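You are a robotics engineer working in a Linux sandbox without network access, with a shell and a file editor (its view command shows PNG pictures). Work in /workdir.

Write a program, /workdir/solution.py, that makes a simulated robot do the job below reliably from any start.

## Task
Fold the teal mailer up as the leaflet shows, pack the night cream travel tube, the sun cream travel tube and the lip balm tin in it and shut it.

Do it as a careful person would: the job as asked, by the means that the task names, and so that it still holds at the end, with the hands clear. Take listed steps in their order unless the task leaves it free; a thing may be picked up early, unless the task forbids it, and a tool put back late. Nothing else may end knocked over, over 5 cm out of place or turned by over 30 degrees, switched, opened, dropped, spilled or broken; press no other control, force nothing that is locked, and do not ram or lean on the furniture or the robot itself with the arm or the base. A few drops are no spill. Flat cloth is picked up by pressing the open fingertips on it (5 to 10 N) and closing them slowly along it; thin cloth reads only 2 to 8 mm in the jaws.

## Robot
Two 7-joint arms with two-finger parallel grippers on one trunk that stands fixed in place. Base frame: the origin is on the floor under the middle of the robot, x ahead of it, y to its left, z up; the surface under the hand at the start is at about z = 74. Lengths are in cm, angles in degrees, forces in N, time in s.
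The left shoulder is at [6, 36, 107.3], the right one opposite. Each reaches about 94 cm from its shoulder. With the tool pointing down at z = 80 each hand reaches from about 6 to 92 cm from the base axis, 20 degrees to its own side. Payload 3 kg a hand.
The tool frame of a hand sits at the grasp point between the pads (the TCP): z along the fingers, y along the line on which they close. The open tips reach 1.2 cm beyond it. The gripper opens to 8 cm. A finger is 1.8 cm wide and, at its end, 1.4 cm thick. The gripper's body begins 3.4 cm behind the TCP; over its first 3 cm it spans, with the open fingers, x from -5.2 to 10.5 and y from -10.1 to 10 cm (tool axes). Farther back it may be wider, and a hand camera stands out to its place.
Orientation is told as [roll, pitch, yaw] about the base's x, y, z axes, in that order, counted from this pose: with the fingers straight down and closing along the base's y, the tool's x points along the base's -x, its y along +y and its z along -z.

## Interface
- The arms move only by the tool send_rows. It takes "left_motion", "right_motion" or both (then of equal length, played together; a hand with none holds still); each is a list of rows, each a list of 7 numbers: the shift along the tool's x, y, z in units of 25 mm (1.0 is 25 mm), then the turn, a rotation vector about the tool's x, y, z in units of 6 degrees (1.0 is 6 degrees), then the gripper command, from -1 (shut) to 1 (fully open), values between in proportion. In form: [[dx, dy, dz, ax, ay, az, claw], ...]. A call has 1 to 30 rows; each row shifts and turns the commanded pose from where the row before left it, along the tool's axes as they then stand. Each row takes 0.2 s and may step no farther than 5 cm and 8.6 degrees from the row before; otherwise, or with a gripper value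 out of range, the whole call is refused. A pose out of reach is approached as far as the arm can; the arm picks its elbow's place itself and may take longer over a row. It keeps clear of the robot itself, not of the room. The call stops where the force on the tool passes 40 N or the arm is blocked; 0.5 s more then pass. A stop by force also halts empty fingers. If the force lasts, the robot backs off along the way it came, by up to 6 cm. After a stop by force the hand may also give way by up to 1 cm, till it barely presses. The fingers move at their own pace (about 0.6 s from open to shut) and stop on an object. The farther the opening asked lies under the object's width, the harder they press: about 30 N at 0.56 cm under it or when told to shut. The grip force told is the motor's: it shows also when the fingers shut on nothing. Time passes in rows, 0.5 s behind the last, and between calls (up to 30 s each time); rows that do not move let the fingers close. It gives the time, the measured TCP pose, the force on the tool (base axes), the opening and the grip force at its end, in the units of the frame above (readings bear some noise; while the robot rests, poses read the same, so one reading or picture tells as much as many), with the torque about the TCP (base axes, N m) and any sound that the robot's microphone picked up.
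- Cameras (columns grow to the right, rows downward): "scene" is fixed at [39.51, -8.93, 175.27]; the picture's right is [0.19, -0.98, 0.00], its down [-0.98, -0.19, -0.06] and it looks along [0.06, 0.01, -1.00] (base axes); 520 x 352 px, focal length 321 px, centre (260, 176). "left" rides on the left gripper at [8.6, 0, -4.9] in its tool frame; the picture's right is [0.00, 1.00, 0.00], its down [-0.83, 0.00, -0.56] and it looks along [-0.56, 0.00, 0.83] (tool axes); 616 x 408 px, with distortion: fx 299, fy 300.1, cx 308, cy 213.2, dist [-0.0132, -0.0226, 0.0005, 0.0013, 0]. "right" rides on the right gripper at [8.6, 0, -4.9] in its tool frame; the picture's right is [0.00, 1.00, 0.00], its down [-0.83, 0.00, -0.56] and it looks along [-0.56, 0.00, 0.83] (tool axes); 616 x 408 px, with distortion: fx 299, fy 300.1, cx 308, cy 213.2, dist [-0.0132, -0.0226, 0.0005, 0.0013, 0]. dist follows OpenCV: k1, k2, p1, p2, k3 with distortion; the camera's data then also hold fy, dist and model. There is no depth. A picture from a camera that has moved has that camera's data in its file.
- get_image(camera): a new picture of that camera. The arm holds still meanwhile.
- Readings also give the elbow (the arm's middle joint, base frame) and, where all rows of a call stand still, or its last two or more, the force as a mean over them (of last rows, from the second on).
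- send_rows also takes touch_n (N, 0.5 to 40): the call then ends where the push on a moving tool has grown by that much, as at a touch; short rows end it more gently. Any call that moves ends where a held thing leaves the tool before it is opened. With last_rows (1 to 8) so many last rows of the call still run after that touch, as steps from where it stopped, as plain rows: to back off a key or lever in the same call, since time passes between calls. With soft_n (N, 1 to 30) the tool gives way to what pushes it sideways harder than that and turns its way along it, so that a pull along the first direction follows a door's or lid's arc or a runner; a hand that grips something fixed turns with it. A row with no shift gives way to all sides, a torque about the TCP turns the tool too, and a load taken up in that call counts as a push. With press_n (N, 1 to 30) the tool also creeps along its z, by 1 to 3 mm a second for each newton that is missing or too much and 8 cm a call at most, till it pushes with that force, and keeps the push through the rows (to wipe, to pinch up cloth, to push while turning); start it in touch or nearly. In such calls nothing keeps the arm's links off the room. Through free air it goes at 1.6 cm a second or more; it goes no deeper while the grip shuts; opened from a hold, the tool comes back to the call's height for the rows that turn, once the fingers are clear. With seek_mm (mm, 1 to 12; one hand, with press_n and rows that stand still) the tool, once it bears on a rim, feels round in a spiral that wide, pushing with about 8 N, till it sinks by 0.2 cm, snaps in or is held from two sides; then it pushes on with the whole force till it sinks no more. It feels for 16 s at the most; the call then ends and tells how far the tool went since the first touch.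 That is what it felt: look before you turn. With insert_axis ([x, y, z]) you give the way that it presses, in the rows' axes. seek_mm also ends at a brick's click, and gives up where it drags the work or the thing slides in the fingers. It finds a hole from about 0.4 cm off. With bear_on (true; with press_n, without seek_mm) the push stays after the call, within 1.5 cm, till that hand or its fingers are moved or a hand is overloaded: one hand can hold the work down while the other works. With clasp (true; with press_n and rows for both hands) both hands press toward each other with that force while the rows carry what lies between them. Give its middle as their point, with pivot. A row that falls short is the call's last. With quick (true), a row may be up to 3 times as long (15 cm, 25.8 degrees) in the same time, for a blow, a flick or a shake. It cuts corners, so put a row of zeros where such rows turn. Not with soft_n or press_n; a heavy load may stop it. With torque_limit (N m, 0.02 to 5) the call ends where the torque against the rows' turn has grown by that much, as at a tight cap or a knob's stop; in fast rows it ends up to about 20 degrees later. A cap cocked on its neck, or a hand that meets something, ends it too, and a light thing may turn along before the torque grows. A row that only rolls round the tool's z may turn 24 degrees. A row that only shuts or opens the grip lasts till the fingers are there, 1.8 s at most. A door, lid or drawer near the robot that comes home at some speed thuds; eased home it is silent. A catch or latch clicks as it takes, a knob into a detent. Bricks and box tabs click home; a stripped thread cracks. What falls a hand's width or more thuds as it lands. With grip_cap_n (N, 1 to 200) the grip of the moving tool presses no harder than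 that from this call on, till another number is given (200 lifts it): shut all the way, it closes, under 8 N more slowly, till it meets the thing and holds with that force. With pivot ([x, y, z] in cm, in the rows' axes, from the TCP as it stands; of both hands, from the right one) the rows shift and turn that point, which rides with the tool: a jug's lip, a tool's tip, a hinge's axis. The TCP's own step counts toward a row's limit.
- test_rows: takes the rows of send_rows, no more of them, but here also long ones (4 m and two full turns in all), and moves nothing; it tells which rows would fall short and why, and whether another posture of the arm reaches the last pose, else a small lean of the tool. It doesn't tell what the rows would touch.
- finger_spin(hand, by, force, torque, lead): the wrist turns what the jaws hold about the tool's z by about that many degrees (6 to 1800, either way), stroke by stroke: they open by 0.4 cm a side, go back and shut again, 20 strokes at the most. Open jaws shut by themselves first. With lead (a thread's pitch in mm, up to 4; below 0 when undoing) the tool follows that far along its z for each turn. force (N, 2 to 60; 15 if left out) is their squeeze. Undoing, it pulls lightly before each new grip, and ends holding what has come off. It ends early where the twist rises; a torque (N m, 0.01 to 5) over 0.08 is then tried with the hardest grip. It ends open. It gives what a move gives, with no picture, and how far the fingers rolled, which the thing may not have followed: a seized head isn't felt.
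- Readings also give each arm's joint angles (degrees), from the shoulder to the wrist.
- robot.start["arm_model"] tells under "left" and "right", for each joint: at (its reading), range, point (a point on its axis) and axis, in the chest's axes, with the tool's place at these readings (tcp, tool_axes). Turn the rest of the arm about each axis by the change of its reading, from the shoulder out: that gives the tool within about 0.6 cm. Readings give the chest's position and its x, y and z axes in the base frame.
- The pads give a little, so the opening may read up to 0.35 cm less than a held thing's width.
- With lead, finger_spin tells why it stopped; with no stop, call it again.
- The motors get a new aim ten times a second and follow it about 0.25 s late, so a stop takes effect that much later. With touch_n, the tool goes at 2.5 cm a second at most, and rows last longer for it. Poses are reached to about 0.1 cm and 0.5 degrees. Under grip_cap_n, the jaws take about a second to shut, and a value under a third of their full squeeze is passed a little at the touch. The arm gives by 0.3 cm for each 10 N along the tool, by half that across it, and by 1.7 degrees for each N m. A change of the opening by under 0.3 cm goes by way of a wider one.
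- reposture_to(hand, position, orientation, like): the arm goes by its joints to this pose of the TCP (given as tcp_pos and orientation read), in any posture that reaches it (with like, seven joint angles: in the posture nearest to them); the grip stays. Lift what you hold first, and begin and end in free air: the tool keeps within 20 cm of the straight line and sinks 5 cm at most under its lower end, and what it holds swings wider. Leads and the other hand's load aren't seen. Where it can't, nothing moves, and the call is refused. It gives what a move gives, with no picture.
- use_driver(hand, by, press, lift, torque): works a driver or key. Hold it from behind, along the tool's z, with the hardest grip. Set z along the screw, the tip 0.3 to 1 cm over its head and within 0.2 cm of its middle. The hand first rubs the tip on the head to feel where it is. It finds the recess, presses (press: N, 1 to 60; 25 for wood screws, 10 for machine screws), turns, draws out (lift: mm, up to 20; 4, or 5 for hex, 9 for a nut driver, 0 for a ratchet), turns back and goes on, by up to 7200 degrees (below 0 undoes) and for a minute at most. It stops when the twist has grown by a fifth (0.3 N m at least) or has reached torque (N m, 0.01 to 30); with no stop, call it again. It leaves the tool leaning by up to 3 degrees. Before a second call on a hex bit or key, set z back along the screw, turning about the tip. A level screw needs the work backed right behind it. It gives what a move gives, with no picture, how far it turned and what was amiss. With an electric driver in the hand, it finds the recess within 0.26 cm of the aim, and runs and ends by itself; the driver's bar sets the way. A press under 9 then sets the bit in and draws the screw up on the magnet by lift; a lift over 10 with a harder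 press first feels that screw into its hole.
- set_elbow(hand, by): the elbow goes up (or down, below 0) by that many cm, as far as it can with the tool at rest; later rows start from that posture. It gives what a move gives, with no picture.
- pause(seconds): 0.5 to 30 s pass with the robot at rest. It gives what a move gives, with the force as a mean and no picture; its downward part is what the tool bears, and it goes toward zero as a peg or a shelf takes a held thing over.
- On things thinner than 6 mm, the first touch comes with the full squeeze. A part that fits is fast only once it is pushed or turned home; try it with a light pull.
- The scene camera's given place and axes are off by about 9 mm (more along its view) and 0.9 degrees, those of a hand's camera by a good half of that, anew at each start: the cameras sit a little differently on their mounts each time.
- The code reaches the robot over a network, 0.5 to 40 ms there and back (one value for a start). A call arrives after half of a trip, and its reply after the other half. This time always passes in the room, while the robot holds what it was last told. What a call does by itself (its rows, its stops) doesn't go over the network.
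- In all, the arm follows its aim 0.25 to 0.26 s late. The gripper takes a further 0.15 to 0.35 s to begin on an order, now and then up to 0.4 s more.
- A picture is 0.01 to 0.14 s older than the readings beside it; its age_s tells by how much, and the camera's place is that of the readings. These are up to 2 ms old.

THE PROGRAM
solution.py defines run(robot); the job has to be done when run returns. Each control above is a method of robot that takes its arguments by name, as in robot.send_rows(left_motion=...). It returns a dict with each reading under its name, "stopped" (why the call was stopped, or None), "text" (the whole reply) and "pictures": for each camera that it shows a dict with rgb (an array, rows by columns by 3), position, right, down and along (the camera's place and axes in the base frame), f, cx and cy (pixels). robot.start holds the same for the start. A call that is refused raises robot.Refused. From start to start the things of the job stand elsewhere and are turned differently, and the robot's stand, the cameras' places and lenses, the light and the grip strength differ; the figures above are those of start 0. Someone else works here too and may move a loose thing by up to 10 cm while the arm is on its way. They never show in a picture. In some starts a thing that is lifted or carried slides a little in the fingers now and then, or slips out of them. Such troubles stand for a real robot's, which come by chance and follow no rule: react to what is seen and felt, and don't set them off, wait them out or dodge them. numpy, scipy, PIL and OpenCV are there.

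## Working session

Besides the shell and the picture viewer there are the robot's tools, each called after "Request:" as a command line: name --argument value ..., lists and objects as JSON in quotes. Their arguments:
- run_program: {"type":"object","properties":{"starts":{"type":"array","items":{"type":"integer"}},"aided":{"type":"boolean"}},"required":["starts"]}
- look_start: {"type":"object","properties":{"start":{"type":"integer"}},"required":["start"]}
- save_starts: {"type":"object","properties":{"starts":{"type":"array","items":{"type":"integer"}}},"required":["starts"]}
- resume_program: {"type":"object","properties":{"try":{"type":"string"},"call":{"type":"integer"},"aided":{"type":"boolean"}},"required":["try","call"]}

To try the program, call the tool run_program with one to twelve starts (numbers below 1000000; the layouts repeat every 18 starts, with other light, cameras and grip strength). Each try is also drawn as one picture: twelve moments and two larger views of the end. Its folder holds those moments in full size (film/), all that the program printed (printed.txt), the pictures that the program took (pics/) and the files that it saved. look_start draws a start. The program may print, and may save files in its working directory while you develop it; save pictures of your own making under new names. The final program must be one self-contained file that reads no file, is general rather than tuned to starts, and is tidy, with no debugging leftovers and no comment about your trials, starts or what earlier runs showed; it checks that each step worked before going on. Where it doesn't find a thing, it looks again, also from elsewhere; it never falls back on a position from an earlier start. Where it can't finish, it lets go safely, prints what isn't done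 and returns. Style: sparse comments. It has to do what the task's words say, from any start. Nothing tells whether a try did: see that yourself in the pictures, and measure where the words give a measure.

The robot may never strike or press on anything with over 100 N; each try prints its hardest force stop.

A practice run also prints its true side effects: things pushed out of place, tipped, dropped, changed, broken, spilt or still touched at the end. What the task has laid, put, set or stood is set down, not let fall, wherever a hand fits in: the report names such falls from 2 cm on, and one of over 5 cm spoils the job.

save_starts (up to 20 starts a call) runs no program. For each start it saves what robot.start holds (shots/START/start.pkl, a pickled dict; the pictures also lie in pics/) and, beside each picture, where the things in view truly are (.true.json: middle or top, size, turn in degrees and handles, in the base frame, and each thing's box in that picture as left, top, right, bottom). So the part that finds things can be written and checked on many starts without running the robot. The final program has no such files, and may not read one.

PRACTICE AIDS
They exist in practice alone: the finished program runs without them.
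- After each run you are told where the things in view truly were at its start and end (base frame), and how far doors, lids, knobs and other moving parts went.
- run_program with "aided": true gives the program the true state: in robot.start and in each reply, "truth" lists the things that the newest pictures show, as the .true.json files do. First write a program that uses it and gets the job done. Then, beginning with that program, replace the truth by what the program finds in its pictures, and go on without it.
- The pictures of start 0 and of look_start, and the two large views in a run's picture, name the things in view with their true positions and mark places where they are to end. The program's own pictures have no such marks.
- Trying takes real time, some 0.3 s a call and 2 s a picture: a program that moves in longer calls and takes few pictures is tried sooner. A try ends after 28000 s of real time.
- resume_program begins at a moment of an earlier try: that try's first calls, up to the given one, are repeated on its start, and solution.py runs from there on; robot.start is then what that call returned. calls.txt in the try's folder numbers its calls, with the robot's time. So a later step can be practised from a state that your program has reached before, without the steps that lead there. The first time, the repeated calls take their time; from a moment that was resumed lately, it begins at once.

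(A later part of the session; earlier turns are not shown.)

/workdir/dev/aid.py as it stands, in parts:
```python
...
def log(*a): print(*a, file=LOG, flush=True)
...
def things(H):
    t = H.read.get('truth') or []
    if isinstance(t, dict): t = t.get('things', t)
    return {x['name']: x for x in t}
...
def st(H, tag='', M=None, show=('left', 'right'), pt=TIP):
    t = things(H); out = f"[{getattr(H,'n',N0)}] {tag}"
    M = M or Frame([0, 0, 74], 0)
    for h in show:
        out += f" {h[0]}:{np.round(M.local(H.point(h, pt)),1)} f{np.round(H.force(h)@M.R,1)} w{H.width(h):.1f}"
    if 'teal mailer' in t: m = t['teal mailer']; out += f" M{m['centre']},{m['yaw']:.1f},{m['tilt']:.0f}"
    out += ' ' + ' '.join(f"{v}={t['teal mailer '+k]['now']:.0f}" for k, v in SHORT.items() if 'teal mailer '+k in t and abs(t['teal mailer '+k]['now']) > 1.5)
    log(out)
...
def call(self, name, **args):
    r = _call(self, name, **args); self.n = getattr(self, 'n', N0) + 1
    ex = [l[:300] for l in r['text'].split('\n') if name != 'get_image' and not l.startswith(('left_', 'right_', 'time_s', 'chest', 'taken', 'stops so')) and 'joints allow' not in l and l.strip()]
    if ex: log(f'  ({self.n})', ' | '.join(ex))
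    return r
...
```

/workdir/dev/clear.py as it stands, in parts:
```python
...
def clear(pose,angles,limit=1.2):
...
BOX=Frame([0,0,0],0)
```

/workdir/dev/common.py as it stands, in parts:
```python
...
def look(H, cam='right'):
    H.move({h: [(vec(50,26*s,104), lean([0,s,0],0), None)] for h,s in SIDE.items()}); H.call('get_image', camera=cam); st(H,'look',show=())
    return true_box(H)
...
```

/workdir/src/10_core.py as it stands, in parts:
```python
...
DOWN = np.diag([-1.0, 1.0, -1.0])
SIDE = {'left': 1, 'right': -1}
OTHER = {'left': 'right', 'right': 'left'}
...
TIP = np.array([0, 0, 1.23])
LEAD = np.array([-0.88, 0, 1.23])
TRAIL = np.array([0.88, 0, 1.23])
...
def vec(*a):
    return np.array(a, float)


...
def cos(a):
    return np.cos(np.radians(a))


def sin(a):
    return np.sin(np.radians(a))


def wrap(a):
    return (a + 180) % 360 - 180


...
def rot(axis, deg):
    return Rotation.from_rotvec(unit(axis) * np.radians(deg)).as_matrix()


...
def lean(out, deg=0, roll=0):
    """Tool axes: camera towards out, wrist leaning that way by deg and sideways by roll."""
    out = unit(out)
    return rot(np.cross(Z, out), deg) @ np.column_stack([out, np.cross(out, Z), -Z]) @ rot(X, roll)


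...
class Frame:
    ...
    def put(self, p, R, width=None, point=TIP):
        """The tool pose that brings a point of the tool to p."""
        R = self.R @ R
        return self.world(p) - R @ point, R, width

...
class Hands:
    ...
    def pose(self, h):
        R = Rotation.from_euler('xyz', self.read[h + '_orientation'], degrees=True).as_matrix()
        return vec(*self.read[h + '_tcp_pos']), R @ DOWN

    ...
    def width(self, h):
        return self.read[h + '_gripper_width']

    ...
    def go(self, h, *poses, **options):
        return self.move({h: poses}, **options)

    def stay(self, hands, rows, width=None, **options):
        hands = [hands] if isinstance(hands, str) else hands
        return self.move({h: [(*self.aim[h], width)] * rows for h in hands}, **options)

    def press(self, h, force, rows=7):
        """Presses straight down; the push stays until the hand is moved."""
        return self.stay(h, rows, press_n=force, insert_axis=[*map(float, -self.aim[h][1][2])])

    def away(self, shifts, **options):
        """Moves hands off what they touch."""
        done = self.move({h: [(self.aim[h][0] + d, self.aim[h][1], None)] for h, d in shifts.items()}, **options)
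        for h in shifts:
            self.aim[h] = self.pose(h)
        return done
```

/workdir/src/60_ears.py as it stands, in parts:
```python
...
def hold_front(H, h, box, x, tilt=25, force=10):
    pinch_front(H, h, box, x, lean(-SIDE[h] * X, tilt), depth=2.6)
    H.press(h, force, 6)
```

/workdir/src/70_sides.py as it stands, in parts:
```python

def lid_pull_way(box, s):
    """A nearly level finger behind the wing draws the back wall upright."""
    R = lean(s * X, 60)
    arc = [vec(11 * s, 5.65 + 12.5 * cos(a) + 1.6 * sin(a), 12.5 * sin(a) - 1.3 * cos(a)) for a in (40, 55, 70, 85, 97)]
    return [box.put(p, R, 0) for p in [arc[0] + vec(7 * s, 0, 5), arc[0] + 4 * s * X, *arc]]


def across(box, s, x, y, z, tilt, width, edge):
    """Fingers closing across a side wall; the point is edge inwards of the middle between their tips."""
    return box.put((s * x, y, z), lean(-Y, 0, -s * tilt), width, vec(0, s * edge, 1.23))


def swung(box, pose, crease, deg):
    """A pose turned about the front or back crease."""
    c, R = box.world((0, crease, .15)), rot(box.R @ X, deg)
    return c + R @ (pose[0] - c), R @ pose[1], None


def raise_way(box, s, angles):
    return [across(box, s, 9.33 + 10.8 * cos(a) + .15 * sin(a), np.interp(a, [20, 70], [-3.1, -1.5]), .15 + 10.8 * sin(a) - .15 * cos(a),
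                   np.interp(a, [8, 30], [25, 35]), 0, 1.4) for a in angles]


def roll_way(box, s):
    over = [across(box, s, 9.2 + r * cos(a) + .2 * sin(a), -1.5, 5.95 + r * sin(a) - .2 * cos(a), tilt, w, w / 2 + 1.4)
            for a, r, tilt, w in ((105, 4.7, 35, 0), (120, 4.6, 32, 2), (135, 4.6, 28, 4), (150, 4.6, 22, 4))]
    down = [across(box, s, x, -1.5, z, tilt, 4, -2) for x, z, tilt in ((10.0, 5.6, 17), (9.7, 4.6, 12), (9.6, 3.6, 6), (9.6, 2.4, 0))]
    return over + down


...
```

Request:
resume_program --try "042_start1" --call 178 --aided true

```text
start 1: the program ran to its end; ended at 340 s after 16 calls; force stops 0; side effects: none; picture: runs/043_start1/film.png
truly, at the start (base frame, cm): teal mailer middle [56.3, -0.6, 74.1], turned -65.0 degrees; night cream travel tube middle [54.1, 43.3, 74.8], turned -71.0 degrees; teal mailer inside top [56.7, -0.5, 74.3], turned -65.0 degrees; sun cream travel tube middle [52.2, -22.8, 74.8], turned -128.0 degrees; lip balm tin middle [74.7, -15.5, 74.9], turned -20.0 degrees; teal mailer right inner wall middle [64.1, -17.1, 74.1], turned to 0.0 degrees (shut 90.0, open 0.0); teal mailer right front ear middle [53.8, -14.6, 74.1], turned to -0.0 degrees (shut 90.0, open 0.0); teal mailer left inner wall middle [48.5, 15.8, 74.1], turned to 0.0 degrees (shut 90.0, open 0.0); teal mailer right wall top middle [62.8, -14.4, 74.1], turned to 0.0 degrees (shut 90.0, open 0.0); teal mailer right outer wall middle [61.5, -11.6, 74.1], turned to -0.0 degrees (shut 90.0, open 0.0); teal mailer left wall top middle [49.8, 13.1, 74.1], turned to 0.0 degrees (shut 90.0, open 0.0); teal mailer left outer wall middle [51.1, 10.3, 74.1], turned to -0.0 degrees (shut 90.0, open 0.0); teal mailer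 left back ear middle [58.9, 13.3, 74.1], turned to 0.0 degrees (shut 90.0, open 0.0); teal mailer right back ear middle [68.7, -7.4, 74.1], turned to 0.0 degrees (shut 90.0, open 0.0); teal mailer left front ear middle [43.9, 6.2, 74.1], turned to -0.0 degrees (shut 90.0, open 0.0); teal mailer front wall middle [48.8, -4.2, 74.1], turned to 0.0 degrees (shut 90.0, open 0.0)
truly, at the end (base frame, cm): teal mailer middle [53.7, -0.1, 74.1], turned -91.0 degrees; night cream travel tube middle [54.1, 43.3, 74.8], turned -71.0 degrees; teal mailer inside top [54.1, -0.1, 74.3], turned -91.0 degrees; sun cream travel tube middle [51.9, -41.9, 74.8], turned -128.0 degrees; lip balm tin middle [67.9, -42.0, 74.9], turned -20.0 degrees; teal mailer right lid wing middle [59.6, -10.4, 85.3], turned to 0.3 degrees (shut 90.0, open 0.0); teal mailer left lid wing middle [59.9, 10.1, 85.3], turned to 0.1 degrees (shut 90.0, open 0.0); teal mailer tuck flap middle [60.0, -0.2, 93.0], turned to 0.9 degrees (shut 90.0, open 0.0); teal mailer right wall top middle [53.6, -9.1, 79.7], turned to 86.1 degrees (shut 90.0, open 0.0); teal mailer left inner wall middle [54.0, 18.2, 74.3], turned to 0.0 degrees (shut 90.0, open 0.0); teal mailer left front ear middle [50.5, 9.6, 76.8], turned to 75.2 degrees (shut 90.0, open 0.0); teal mailer left wall top middle [53.9, 15.1, 74.2], turned to 0.0 degrees (shut 90.0, open 0.0); teal mailer right outer wall middle [53.6, -9.4, 76.9], turned to 89.5 degrees (shut 90.0, open 0.0); teal mailer right front ear middle [50.3, -9.0, 76.9], turned to 89.5 degrees (shut 90.0, open 0.0); teal mailer right inner wall middle [53.6, -8.7, 77.0], turned to 93.1 degrees (shut 90.0, open 0.0); teal mailer left back ear middle [57.2, 9.7, 76.9], turned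 to 71.4 degrees (shut 90.0, open 0.0)
truly, parts that move: teal mailer right inner wall turns from 90 (shut) to 0 (open) degrees: 0 at the start, 0 to 107.8 on the way, 93.1 at the end; teal mailer right front ear turns from 90 (shut) to 0 (open) degrees: -0 at the start, -0 to 90 on the way, 89.5 at the end; teal mailer left inner wall turns from 90 (shut) to 0 (open) degrees: 0 at the start, 0 to 0 on the way, 0 at the end; teal mailer right wall top turns from 90 (shut) to 0 (open) degrees: 0 at the start, 0 to 99.5 on the way, 86.1 at the end; teal mailer right outer wall turns from 90 (shut) to 0 (open) degrees: -0 at the start, -0 to 90.5 on the way, 89.5 at the end; teal mailer left wall top turns from 90 (shut) to 0 (open) degrees: 0 at the start, 0 to 0 on the way, 0 at the end; teal mailer left outer wall turns from 90 (shut) to 0 (open) degrees: -0 at the start, -0 to 1.4 on the way, 0.9 at the end; teal mailer left back ear turns from 90 (shut) to 0 (open) degrees: 0 at the start, 0 to 78.2 on the way, 71.4 at the end
```

```bash
cd /workdir; dev/l 300
```

```text
/workdir/runs/043_start1/ last call: 194 340.4 s get_image
[180] low l:[-8.4 0.1 6.1] f[0.1 -0.4 15.6] w6.8 r:[7.7 -1.6 1.7] f[-1.1 0.8 0.1] w4.0 M[53.6, 0.0, 74.1],-91.0,0 F=89 B=88 lfe=78 rfe=90 lbe=74 ro=90 rt=99 ri=44
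[181] shift l:[-8.4 0.1 6.1] f[-0.1 -0.6 16.1] w6.8 r:[8.2 -1.5 1.4] f[-2.3 0.4 -0.7] w4.0 M[53.6, 0.0, 74.1],-91.0,0 F=89 B=88 lfe=78 rfe=90 lbe=74 ro=90 rt=99 ri=51
[183] close l:[-8.4 0.2 6.1] f[0.2 -0.1 15.7] w6.8 r:[9.1 -1.4 1.7] f[2.6 -1.9 5.2] w0.9 M[53.7, -0.1, 74.1],-91.0,0 F=88 B=88 lfe=77 rfe=90 lbe=72 ro=90 rt=72 ri=108
[185] open l:[-8.4 0.2 6.1] f[-0. 0.4 15. ] w6.8 r:[9.1 -1.4 1.8] f[0.8 0. 1.2] w2.2 M[53.7, -0.1, 74.2],-91.0,0 F=88 lfe=77 rfe=90 lbe=72 rbe=90 ro=90 rt=76 ri=102
 (186) heard: click, click
[186] pressed l:[-8.4 0.2 6.1] f[1. -0.4 15.4] w6.8 r:[9. -1.4 1.2] f[0.2 -5. 10.3] w2.2 M[53.7, -0.1, 74.1],-91.0,0 F=88 lfe=77 rfe=90 lbe=72 rbe=90 ro=90 rt=84 ri=95
[187] close l:[-8.4 0.2 6.1] f[1.1 0.2 14.8] w6.8 r:[9.1 -1.4 1.2] f[2.9 -3.1 9.8] w0.9 M[53.7, -0.1, 74.1],-91.0,0 F=88 lfe=76 rfe=90 lbe=72 rbe=90 ro=90 rt=86 ri=94
[189] off l:[-8.4 0.2 6.1] f[0.1 0.3 14.6] w6.8 r:[9.2 -1.4 8.8] f[0.1 0. -0.2] w4.0 M[53.7, -0.1, 74.2],-91.0,0 lfe=76 rfe=90 lbe=72 rbe=90 ro=90 rt=86 ri=93
[192] off l:[-16.5 0.1 13.2] f[0.6 -0.1 -0.4] w6.8 r:[9.1 -1.4 8.8] f[-0.2 -0. -0.1] w4.0 M[53.7, -0.1, 74.1],-91.0,0 F=88 rfe=90 lbe=71 rbe=90 ro=90 rt=86 ri=93
[194] look M[53.7, -0.1, 74.1],-91.0,0 lfe=75 rfe=90 lbe=71 rbe=90 ro=90 rt=86 ri=93
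```

```bash
cd /workdir
python3 - <<'E'
s=open('/workdir/src/70_sides.py').read()
a=s.index('def lid_pull_way'); b=s.index('def across')
s=s[:a]+s[b:]
s=s.replace("((10.0, 5.6, 17), (9.7, 4.6, 12), (9.6, 3.6, 6), (9.6, 2.4, 0))]","((10.0, 5.6, 17), (9.7, 4.6, 12), (9.6, 3.6, 6), (9.8, 1.8, 0))]")
s+='''

def lift_side(H, h, box, s):
    """The holder tips the box back so that a finger gets under the side."""
    holder = OTHER[h]
    H.away({holder: .35 * Z})
    flat = H.aim[holder]
    H.go(holder, *[swung(box, flat, 5.65, -a) for a in (7, 14, 21)])
    H.go(h, *[across(box, s, x, -3.1, z, tilt, 0, 1.4) for x, z, tilt in ((23, 9, 25), (23, 1.6, 25), (20.6, 1.6, 25), (20.2, 2, 28))])
    H.go(holder, *[swung(box, flat, 5.65, -a) for a in (14, 7, 0)])
    H.press(holder, 10, 5)
    H.go(h, *raise_way(box, s, (16, 24, 32, 45, 60, 75, 90)), step=1.5)


def roll_side(H, h, box, s):
    H.go(h, *roll_way(box, s), step=1)
    H.go(h, across(box, s, 9, -1.5, 1.7, 0, 0, 0), step=.5)
    H.stay(h, 4, 0)
    st(H, 'pinched', box)  #DBG
    H.stay(h, 3, 2)
    H.press(h, 12)
    st(H, 'seated', box)  #DBG
    H.stay(h, 2, 4)
    H.away({h: 9 * Z})
'''
open('/workdir/src/70_sides.py','w').write(s)
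E
cat > dev/t.py <<'E'
N0=194
def pack(H,name,h,box,x,y):
    t = things(H)[name]; p = vec(*t['centre'][:2], 75.8)
    log(t)
    yaw = wrap(2*(t['yaw']+90+45*SIDE[h]))/2-45*SIDE[h] if 'tube' in name else 0
    R = rot(Z, yaw) @ DOWN
    H.go(h, (p+[0,0,14], R, 7), (p, R, 7)); H.stay(h, 5, 0); w=H.width(h)
    R2=lean(-Y,3)
    H.go(h, (p+[0,0,12], R, 0), box.put((x,y-1,11),R2,0), box.put((x,y,7),R2,0)); H.go(h,box.put((x,y,1.4),R2,0),step=1); st(H,'in',box,[h])
    H.stay(h,3,w+.9); H.go(h,box.put((x,y-1,12),R2)); H.call('get_image',camera=h)
def run(robot):
    H = Hands(robot); box=look(H)
    hold_front(H,'right',box,5); st(H,'hold',box)
    lift_side(H,'left',box,-1); st(H,'raised',box)
    roll_side(H,'left',box,-1)
    H.away({'right':.35*Z}); H.stay('right',3,4); H.away({'right':10*Z}); box=look(H,'scene')
    pack(H,'lip balm tin','right',box,0,-2.6); box=look(H,'scene')
    pack(H,'sun cream travel tube','right',box,3.8,.3); box=look(H,'scene')
    pack(H,'night cream travel tube','left',box,-3.8,.3); box=look(H,'scene')
E
dev/b
```

```text
(no output)
```

Request:
resume_program --try "043_start1" --call 194 --aided true

```text
start 1: the program ran to its end; ended at 441 s after 51 calls; force stops 0; side effects: none; picture: runs/044_start1/film.png
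truly, at the start (base frame, cm): teal mailer middle [56.3, -0.6, 74.1], turned -65.0 degrees; night cream travel tube middle [54.1, 43.3, 74.8], turned -71.0 degrees; teal mailer inside top [56.7, -0.5, 74.3], turned -65.0 degrees; sun cream travel tube middle [52.2, -22.8, 74.8], turned -128.0 degrees; lip balm tin middle [74.7, -15.5, 74.9], turned -20.0 degrees; teal mailer right inner wall middle [64.1, -17.1, 74.1], turned to 0.0 degrees (shut 90.0, open 0.0); teal mailer right front ear middle [53.8, -14.6, 74.1], turned to -0.0 degrees (shut 90.0, open 0.0); teal mailer left inner wall middle [48.5, 15.8, 74.1], turned to 0.0 degrees (shut 90.0, open 0.0); teal mailer right wall top middle [62.8, -14.4, 74.1], turned to 0.0 degrees (shut 90.0, open 0.0); teal mailer right outer wall middle [61.5, -11.6, 74.1], turned to -0.0 degrees (shut 90.0, open 0.0); teal mailer left wall top middle [49.8, 13.1, 74.1], turned to 0.0 degrees (shut 90.0, open 0.0); teal mailer left outer wall middle [51.1, 10.3, 74.1], turned to -0.0 degrees (shut 90.0, open 0.0); teal mailer left back ear middle [58.9, 13.3, 74.1], turned to 0.0 degrees (shut 90.0, open 0.0); teal mailer right back ear middle [68.7, -7.4, 74.1], turned to 0.0 degrees (shut 90.0, open 0.0); teal mailer left front ear middle [43.9, 6.2, 74.1], turned to -0.0 degrees (shut 90.0, open 0.0); teal mailer front wall middle [48.8, -4.2, 74.1], turned to 0.0 degrees (shut 90.0, open 0.0)
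truly, at the end (base frame, cm): teal mailer middle [53.8, 0.2, 74.1], turned -91.0 degrees; night cream travel tube middle [54.2, 3.9, 75.1], turned -91.0 degrees; teal mailer inside top [54.2, 0.1, 74.3], turned -91.0 degrees; sun cream travel tube middle [54.1, -3.6, 75.1], turned -89.0 degrees; lip balm tin middle [51.0, 0.1, 75.2], turned -24.0 degrees; teal mailer right lid wing middle [60.3, -10.2, 85.2], turned to 0.2 degrees (shut 90.0, open 0.0); teal mailer left lid wing middle [60.8, 10.2, 85.2], turned to 0.1 degrees (shut 90.0, open 0.0); teal mailer left wall top middle [54.0, 9.2, 79.7], turned to 83.2 degrees (shut 90.0, open 0.0); teal mailer right wall top middle [53.6, -8.9, 79.7], turned to 86.1 degrees (shut 90.0, open 0.0); teal mailer tuck flap middle [61.2, 0.0, 92.9], turned to 0.9 degrees (shut 90.0, open 0.0); teal mailer left front ear middle [50.8, 9.2, 76.8], turned to 89.5 degrees (shut 90.0, open 0.0); teal mailer left outer wall middle [54.0, 9.5, 76.9], turned to 89.5 degrees (shut 90.0, open 0.0); teal mailer left inner wall middle [54.0, 8.8, 77.0], turned to 96.0 degrees (shut 90.0, open 0.0); teal mailer right outer wall middle [53.6, -9.2, 76.9], turned to 89.5 degrees (shut 90.0, open 0.0); teal mailer right front ear middle [50.4, -8.8, 76.8], turned to 89.5 degrees (shut 90.0, open 0.0); teal mailer right inner wall middle [53.6, -8.5, 77.0], turned to 93.1 degrees (shut 90.0, open 0.0)
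truly, parts that move: teal mailer right inner wall turns from 90 (shut) to 0 (open) degrees: 0 at the start, 0 to 107.8 on the way, 93.1 at the end; teal mailer right front ear turns from 90 (shut) to 0 (open) degrees: -0 at the start, -0 to 90 on the way, 89.5 at the end; teal mailer left inner wall turns from 90 (shut) to 0 (open) degrees: 0 at the start, 0 to 106.4 on the way, 96 at the end; teal mailer right wall top turns from 90 (shut) to 0 (open) degrees: 0 at the start, 0 to 99.5 on the way, 86.1 at the end; teal mailer right outer wall turns from 90 (shut) to 0 (open) degrees: -0 at the start, -0 to 90.4 on the way, 89.5 at the end; teal mailer left wall top turns from 90 (shut) to 0 (open) degrees: 0 at the start, 0 to 83.2 on the way, 83.2 at the end; teal mailer left outer wall turns from 90 (shut) to 0 (open) degrees: -0 at the start, -0 to 90.3 on the way, 89.5 at the end; teal mailer left back ear turns from 90 (shut) to 0 (open) degrees: 0 at the start, 0 to 89.8 on the way, 89.4 at the end
```

```bash
cd /workdir; dev/l 300; dev/m -7: 1400
```

```text
/workdir/runs/044_start1/ last call: 245 440.8 s get_image
[196] look M[53.7, -0.1, 74.1],-91.0,0 F=88 B=88 lfe=75 lbe=71 ro=90 rt=86 ri=93
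[200] hold l:[-26. -4.1 28.7] f[0.5 0. 0.1] w6.8 r:[5.1 -5.6 3. ] f[-0.1 -2.8 9.5] w0.3 M[53.8, -0.1, 74.2],-91.0,0 F=90 B=88 lfe=75 lbe=71 ro=90 rt=86 ri=93
[206] raised l:[-10.9 -1.3 10.2] f[-0.8 -0.3 0.5] w0.0 r:[4.9 -5.5 3. ] f[1.3 2.1 4.6] w0.3 M[54.0, 0.1, 74.2],-92.0,0 F=88 B=84 lfe=89 lbe=88 lo=82 li=6 ro=90 rt=86 ri=93
[209] pinched l:[-9.1 -1.4 1.9] f[-1.1 0.6 3.6] w0.9 r:[5.1 -5.5 2.9] f[5.6 1.2 7.6] w0.3 M[54.0, 0.0, 74.1],-91.0,0 F=89 B=84 lfe=90 lbe=90 lo=90 li=106 ro=90 rt=86 ri=93
 (211) heard: click, click
[211] seated l:[-9.1 -1.3 1.2] f[0.3 -4.6 11. ] w2.0 r:[4.9 -5.5 2.9] f[2.3 0.6 7.7] w0.3 M[53.9, 0.1, 74.1],-92.0,0 F=89 B=84 lfe=90 lbe=90 lo=90 li=96 ro=90 rt=86 ri=93
[218] look M[53.8, 0.2, 74.1],-91.0,0 lfe=90 lbe=89 lo=90 lt=83 li=96 ro=90 rt=86 ri=93
{'name': 'lip balm tin', 'centre': [67.9, -42.0, 74.9], 'size': [4.4, 4.4, 1.8], 'yaw': -20.0, 'tilt': 0, 'foot_top_z': [74.0, 75.8]}
[222] in r:[0. -2.4 1.6] f[0.4 -0.6 -0.4] w4.3 M[53.8, 0.2, 74.1],-91.0,0 F=89 B=84 lfe=90 lbe=89 lo=90 lt=83 li=96 ro=90 rt=86 ri=93
[227] look M[53.8, 0.2, 74.1],-91.0,0 lfe=90 lbe=89 lo=90 lt=83 li=96 ro=90 rt=86 ri=93
{'name': 'sun cream travel tube', 'centre': [51.9, -41.9, 74.8], 'size': [3.8, 2.5, 10.0], 'yaw': -128.0, 'tilt': 98, 'foot_top_z': [72.9, 76.7]}
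[231] in r:[3.7 0.4 1.6] f[-0.4 -0.7 0.1] w3.0 M[53.8, 0.2, 74.1],-91.0,0 F=89 B=84 lbe=89 lo=90 lt=83 li=96 ro=90 rt=86 ri=93
[236] look M[53.8, 0.2, 74.1],-91.0,0 lfe=90 rfe=90 lbe=89 lo=90 lt=83 li=96 ro=90 rt=86 ri=93
{'name': 'night cream travel tube', 'centre': [54.1, 43.3, 74.8], 'size': [3.8, 2.5, 10.0], 'yaw': -71.0, 'tilt': 98, 'foot_top_z': [72.9, 76.7]}
[240] in l:[-3.7 0.3 1.4] f[0.5 0.2 -0.5] w3.0 M[53.8, 0.2, 74.1],-91.0,0 F=89 B=84 lfe=90 lbe=89 lo=90 lt=83 li=96 ro=90 ri=93
[245] look M[53.8, 0.2, 74.1],-91.0,0 lfe=90 rfe=90 lbe=89 lo=90 lt=83 li=96 ro=90 rt=86 ri=93
```

View /workdir/pics/m.png

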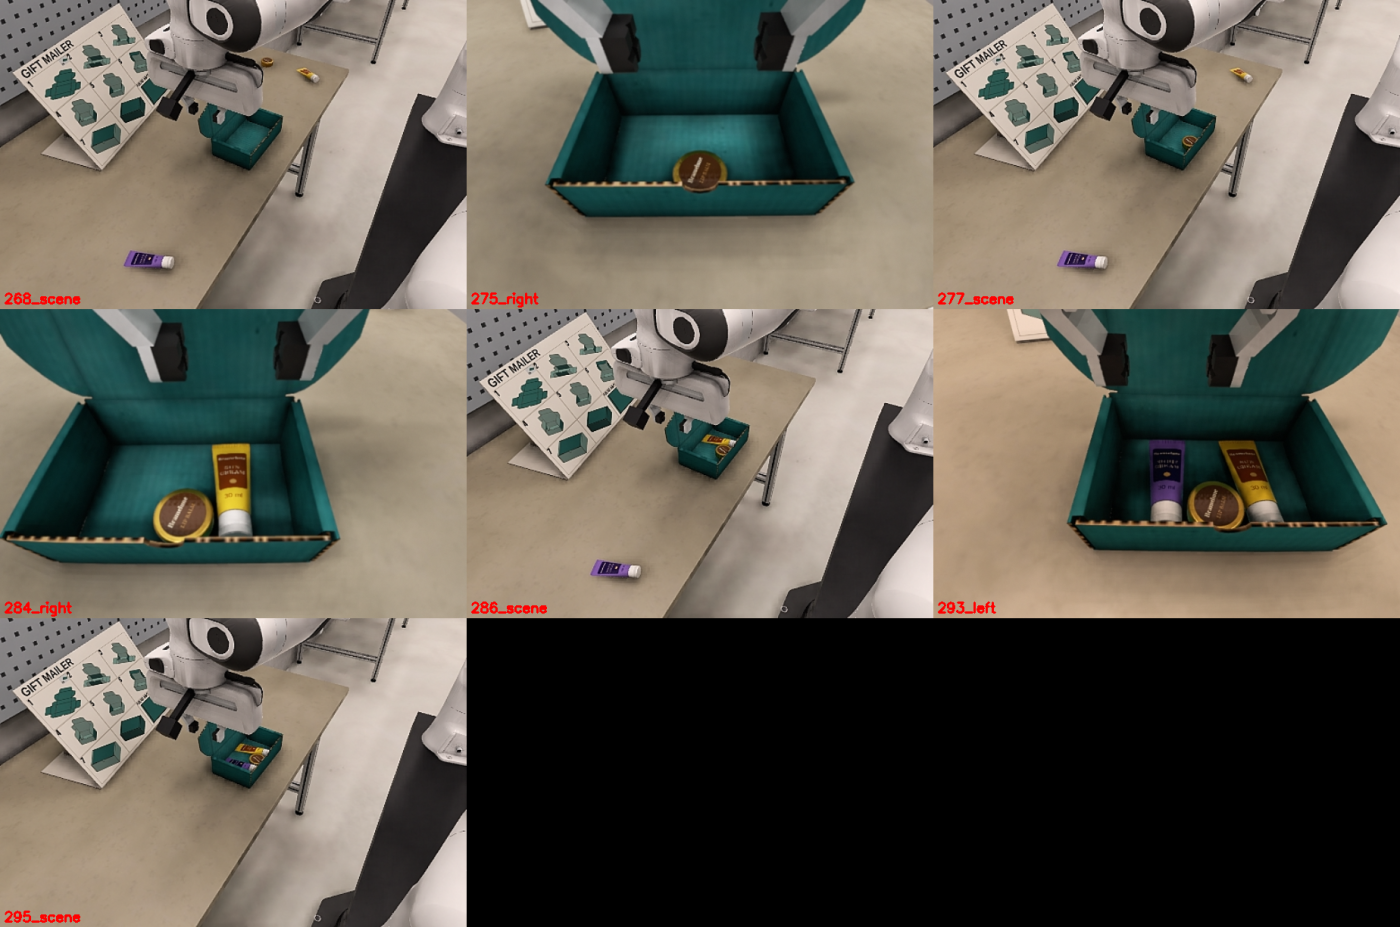

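```bash
cd /workdir
cat > src/80_lid.py <<'E'


def corner(s):
    """The front corner of the finger ends of a hand whose camera is towards the side s."""
    return vec(0, 1.4 * s, 0)


def wing_way(box, s):
    def at(x, y, z, swing):
        return box.put((s * x, y, z), lean(vec(s * cos(swing), -sin(swing), 0), 50), 0, LEAD + corner(s))

    sweep = [at(8.2 + 3.6 * cos(w) + .15 * sin(w), 5.4 - 3.6 * sin(w) + .15 * cos(w), 11.3, np.interp(w, [50, 95], [0, 22]))
             for w in (0, 20, 40, 60, 80, 97)]
    return [at(17, 8.6, 17, 0), at(15, 8.6, 11.3, 0), at(11.8, 8.6, 11.3, 0), *sweep, at(15, 2, 11.3, 22), at(17, 2, 20, 0)]


def tuck_way(box, s):
    def at(y, z, roll=0):
        return box.put((5 * s, y, z), lean(s * X, 20, s * roll), 0, TRAIL + corner(s))

    sweep = [at(4.3 - 3.8 * sin(t) + .15 * cos(t), 16.4 + 3.8 * cos(t) + .15 * sin(t), np.interp(t, [60, 100], [0, 15]))
             for t in (20, 40, 60, 80, 100)]
    return [at(10, 25), at(10, 20), *sweep, at(1, 25)]


def lid_point(hinge, along, deep, angle):
    """A place on the lid or its wings, seen from the side; angle counts from upright."""
    return hinge + along * vec(0, -sin(angle), cos(angle)) - deep * vec(0, cos(angle), sin(angle))


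def wings_ways(box, hinge, start):
    """Both hands press the wings in and draw the lid down by them."""
    ways = {}
    for h, s in (('left', -1), ('right', 1)):
        def at(fold, angle, off=0, up=0):
            p = lid_point(hinge, 8.3, 2.7 * sin(fold) - .15 * cos(fold), angle) + s * X * (8.35 + 2.7 * cos(fold) + off) + up * Z
            return box.put(p, lean(vec(s * cos(15), -sin(15), 0), 40), 0, LEAD + corner(s))

        ways[h] = [at(45, start, 6, 6), at(45, start, 2.5), *[at(w, start) for w in (45, 60, 80, 98)],
                   *[at(98, a) for a in np.linspace(start, 64, 8)], at(98, 64, 3, .5), at(98, 64, 6, 10)]
    return ways


def lid_press_pose(box, s, hinge, angle, back=0):
    """The open hand with one finger behind the back wall and the other on the lid."""
    slope = 90 - angle + np.degrees(np.arcsin((.15 - .2 * cos(angle) + 1.3 * sin(angle)) / 8))
    p = hinge + vec(0, .2, -1.3) + back * vec(0, .65, .76)
    return box.put(p, lean(s * X, 0, -s * slope), 8, TIP - vec(0, 4 * s, 0))


def tuck_push_pose(box, hinge, angle, fold, radius, off=0):
    p = lid_point(hinge, 10.95 + radius * cos(fold) + (.15 + off) * sin(fold), radius * sin(fold) - (.15 + off) * cos(fold), angle)
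    return box.put(p, lean(-Y, np.interp(angle + fold, [110, 170], [10, 35])), 0, LEAD)
E
cat > /tmp/c.py <<'E'
exec(open('/workdir/dev/clear.py').read())
A={'front':90,'back':84,**{(e,s):90 for e in('front ear','back ear','outer','top','inner') for s in(1,-1)}}
hinge=vec(0,6.22,5.62)
for w,p in zip((0,0,0,0,20,40,60,80,97,52,52),wing_way(BOX,1)): print(w,p[0],clear(p,{**A,'lid':12*(w>0),('wing',1):w},.8))
W={('wing',1):52,('wing',-1):52}
for t,p in zip((0,0,5,25,45,65,85,45),tuck_way(BOX,1)): print(t,p[0],p[1][:,2],clear(p,{**A,**W,'lid':15*(t>0),'tuck':t},.8))
for (w,L),p in zip([(52,0),(52,0),(52,0),(60,0),(80,0)]+[(98,0)]+[(98,a) for a in np.linspace(0,70,8)],wings_ways(BOX,hinge,-6)['right']): print(w,L,p[0],clear(p,{**A,'lid':L,'tuck':48,('wing',1):w},.8))
W={('wing',1):90,('wing',-1):90}
for a in (60,73,90): p=lid_press_pose(BOX,1,hinge,a); print(a,p[0],p[1][:,2],clear(p,{**A,**W,'lid':a+6,'tuck':100},.8))
for a,t,r in ((58,50,3.5),(58,80,3.5),(58,108,3.2),(72,104,2.2)): p=tuck_push_pose(BOX,hinge,a,t,r); print(a,t,p[0],clear(p,{**A,**W,'lid':a+6,'tuck':t},.8))
E
python3 /tmp/c.py
```

```text
0 [18.5 10.  17.1] 
0 [16.5 10.  11.4] 
0 [13.3 10.  11.4] 
0 [13.3  7.  11.4] f+1/wing+1:-0.9 f-1/wing+1:-0.9
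20 [13.1  5.7 11.4] f+1/wing+1:-0.9
40 [12.6  4.6 11.4] f+1/wing+1:-0.9
60 [11.8  3.6 11.4] f+1/wing+1:-0.9 f-1/wing+1:0.7
80 [10.8  2.9 11.4] f+1/wing+1:-0.9 f-1/wing+1:0.5
97 [ 9.8  2.5 11.4] f+1/wing+1:-0.9 f-1/wing+1:0.4
52 [16.9  2.7 11.4] 
52 [18.5  3.4 20.1] 
0 [ 4.6 11.4 26.5] [-0.3  0.  -0.9] 
0 [ 4.6 11.4 21.5] [-0.3  0.  -0.9] 
5 [ 4.6  4.5 21.5] [-0.3  0.  -0.9] f+1/tuck:-1.2 f-1/tuck:0.7
25 [ 4.6  3.4 20.9] [-0.3  0.  -0.9] f+1/tuck:-1.5 f-1/tuck:0.6
45 [ 4.6  2.5 19.9] [-0.3  0.  -0.9] f+1/tuck:-1.8 f-1/tuck:0.3
65 [ 4.7  1.8 18.8] [-0.3  0.1 -0.9] f+1/tuck:-2.2 f-1/tuck:-2.2
85 [ 4.7  1.6 17.6] [-0.3  0.3 -0.9] f-1/tuck:-2.4 f+1/tuck:-2.3
45 [ 4.6  2.4 26.5] [-0.3  0.  -0.9] 
52 0 [18.   6.3 20.4] 
52 0 [14.5  6.3 14.4] 
52 0 [12.   6.3 14.4] f+1/wing+1:0.3
60 0 [11.5  5.8 14.5] f+1/wing+1:-0.9
80 0 [10.6  5.4 14.5] f+1/wing+1:-0.9 f-1/wing+1:0.6
98 0 [ 9.8  5.4 14.5] f+1/wing+1:-1.1 f-1/wing+1:0.2 f-1/lid:0.4
98 0.0 [ 9.8  5.4 14.5] f+1/wing+1:-1.1 f-1/wing+1:0.2 f-1/lid:0.4
98 10.0 [ 9.8  3.9 14.1] f+1/wing+1:-1.2 f-1/wing+1:0.2 f-1/lid:0.4
98 20.0 [ 9.8  2.6 13.4] f+1/wing+1:-1.2 f-1/wing+1:0.2 f-1/lid:0.4
98 30.0 [ 9.8  1.4 12.5] f+1/wing+1:-1.3 f-1/wing+1:0.2 f-1/lid:0.5
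98 40.0 [ 9.8  0.3 11.4] f+1/wing+1:-1.4 f-1/wing+1:0.2 f-1/lid:0.6
98 50.0 [ 9.8 -0.5 10.1] f+1/wing+1:-1.3 f-1/wing+1:0.2 f-1/lid:0.8
98 60.0 [ 9.8 -1.1  8.7] f+1/wing+1:-1.3 f-1/wing+1:0.2
98 70.0 [ 9.8 -1.4  7.2] f+1/wing+1:-1.3 f+1/top+1:-0.1 f+1/outer+1:0.1 f-1/top+1:0.1 f-1/outer+1:0.2 f-1/wing+1:0.3 f+1/front ear+1:0.3 f+1/inner+1:0.4 f-1/inner+1:0.6
60 [0.  4.1 7.8] [ 0.  -0.6 -0.8] f+1/lid:-3.9 f-1/back:0.2
73 [0.  3.4 7.2] [ 0.  -0.4 -0.9] f+1/lid:-3.6 f-1/back:0.2 f-1/lid:0.7
90 [0.  2.7 6.3] [ 0.  -0.2 -1. ] f+1/lid:-3.3 f-1/back:0.2 f-1/lid:0.4
58 50 [ 0.  -7.5 11.5] f+1/tuck:-1.4 f-1/tuck:-1.4
58 80 [ 0.  -6.8  9.7] f+1/tuck:-1.4 f-1/tuck:-1.4
58 108 [ 0.  -5.4  8.9] f+1/tuck:-1.7 f-1/tuck:-1.7
72 104 [ 0.  -5.9  7.3] f+1/tuck:-2.2 f-1/tuck:-2.2 f+1/front:0.3 f-1/front:0.3
```

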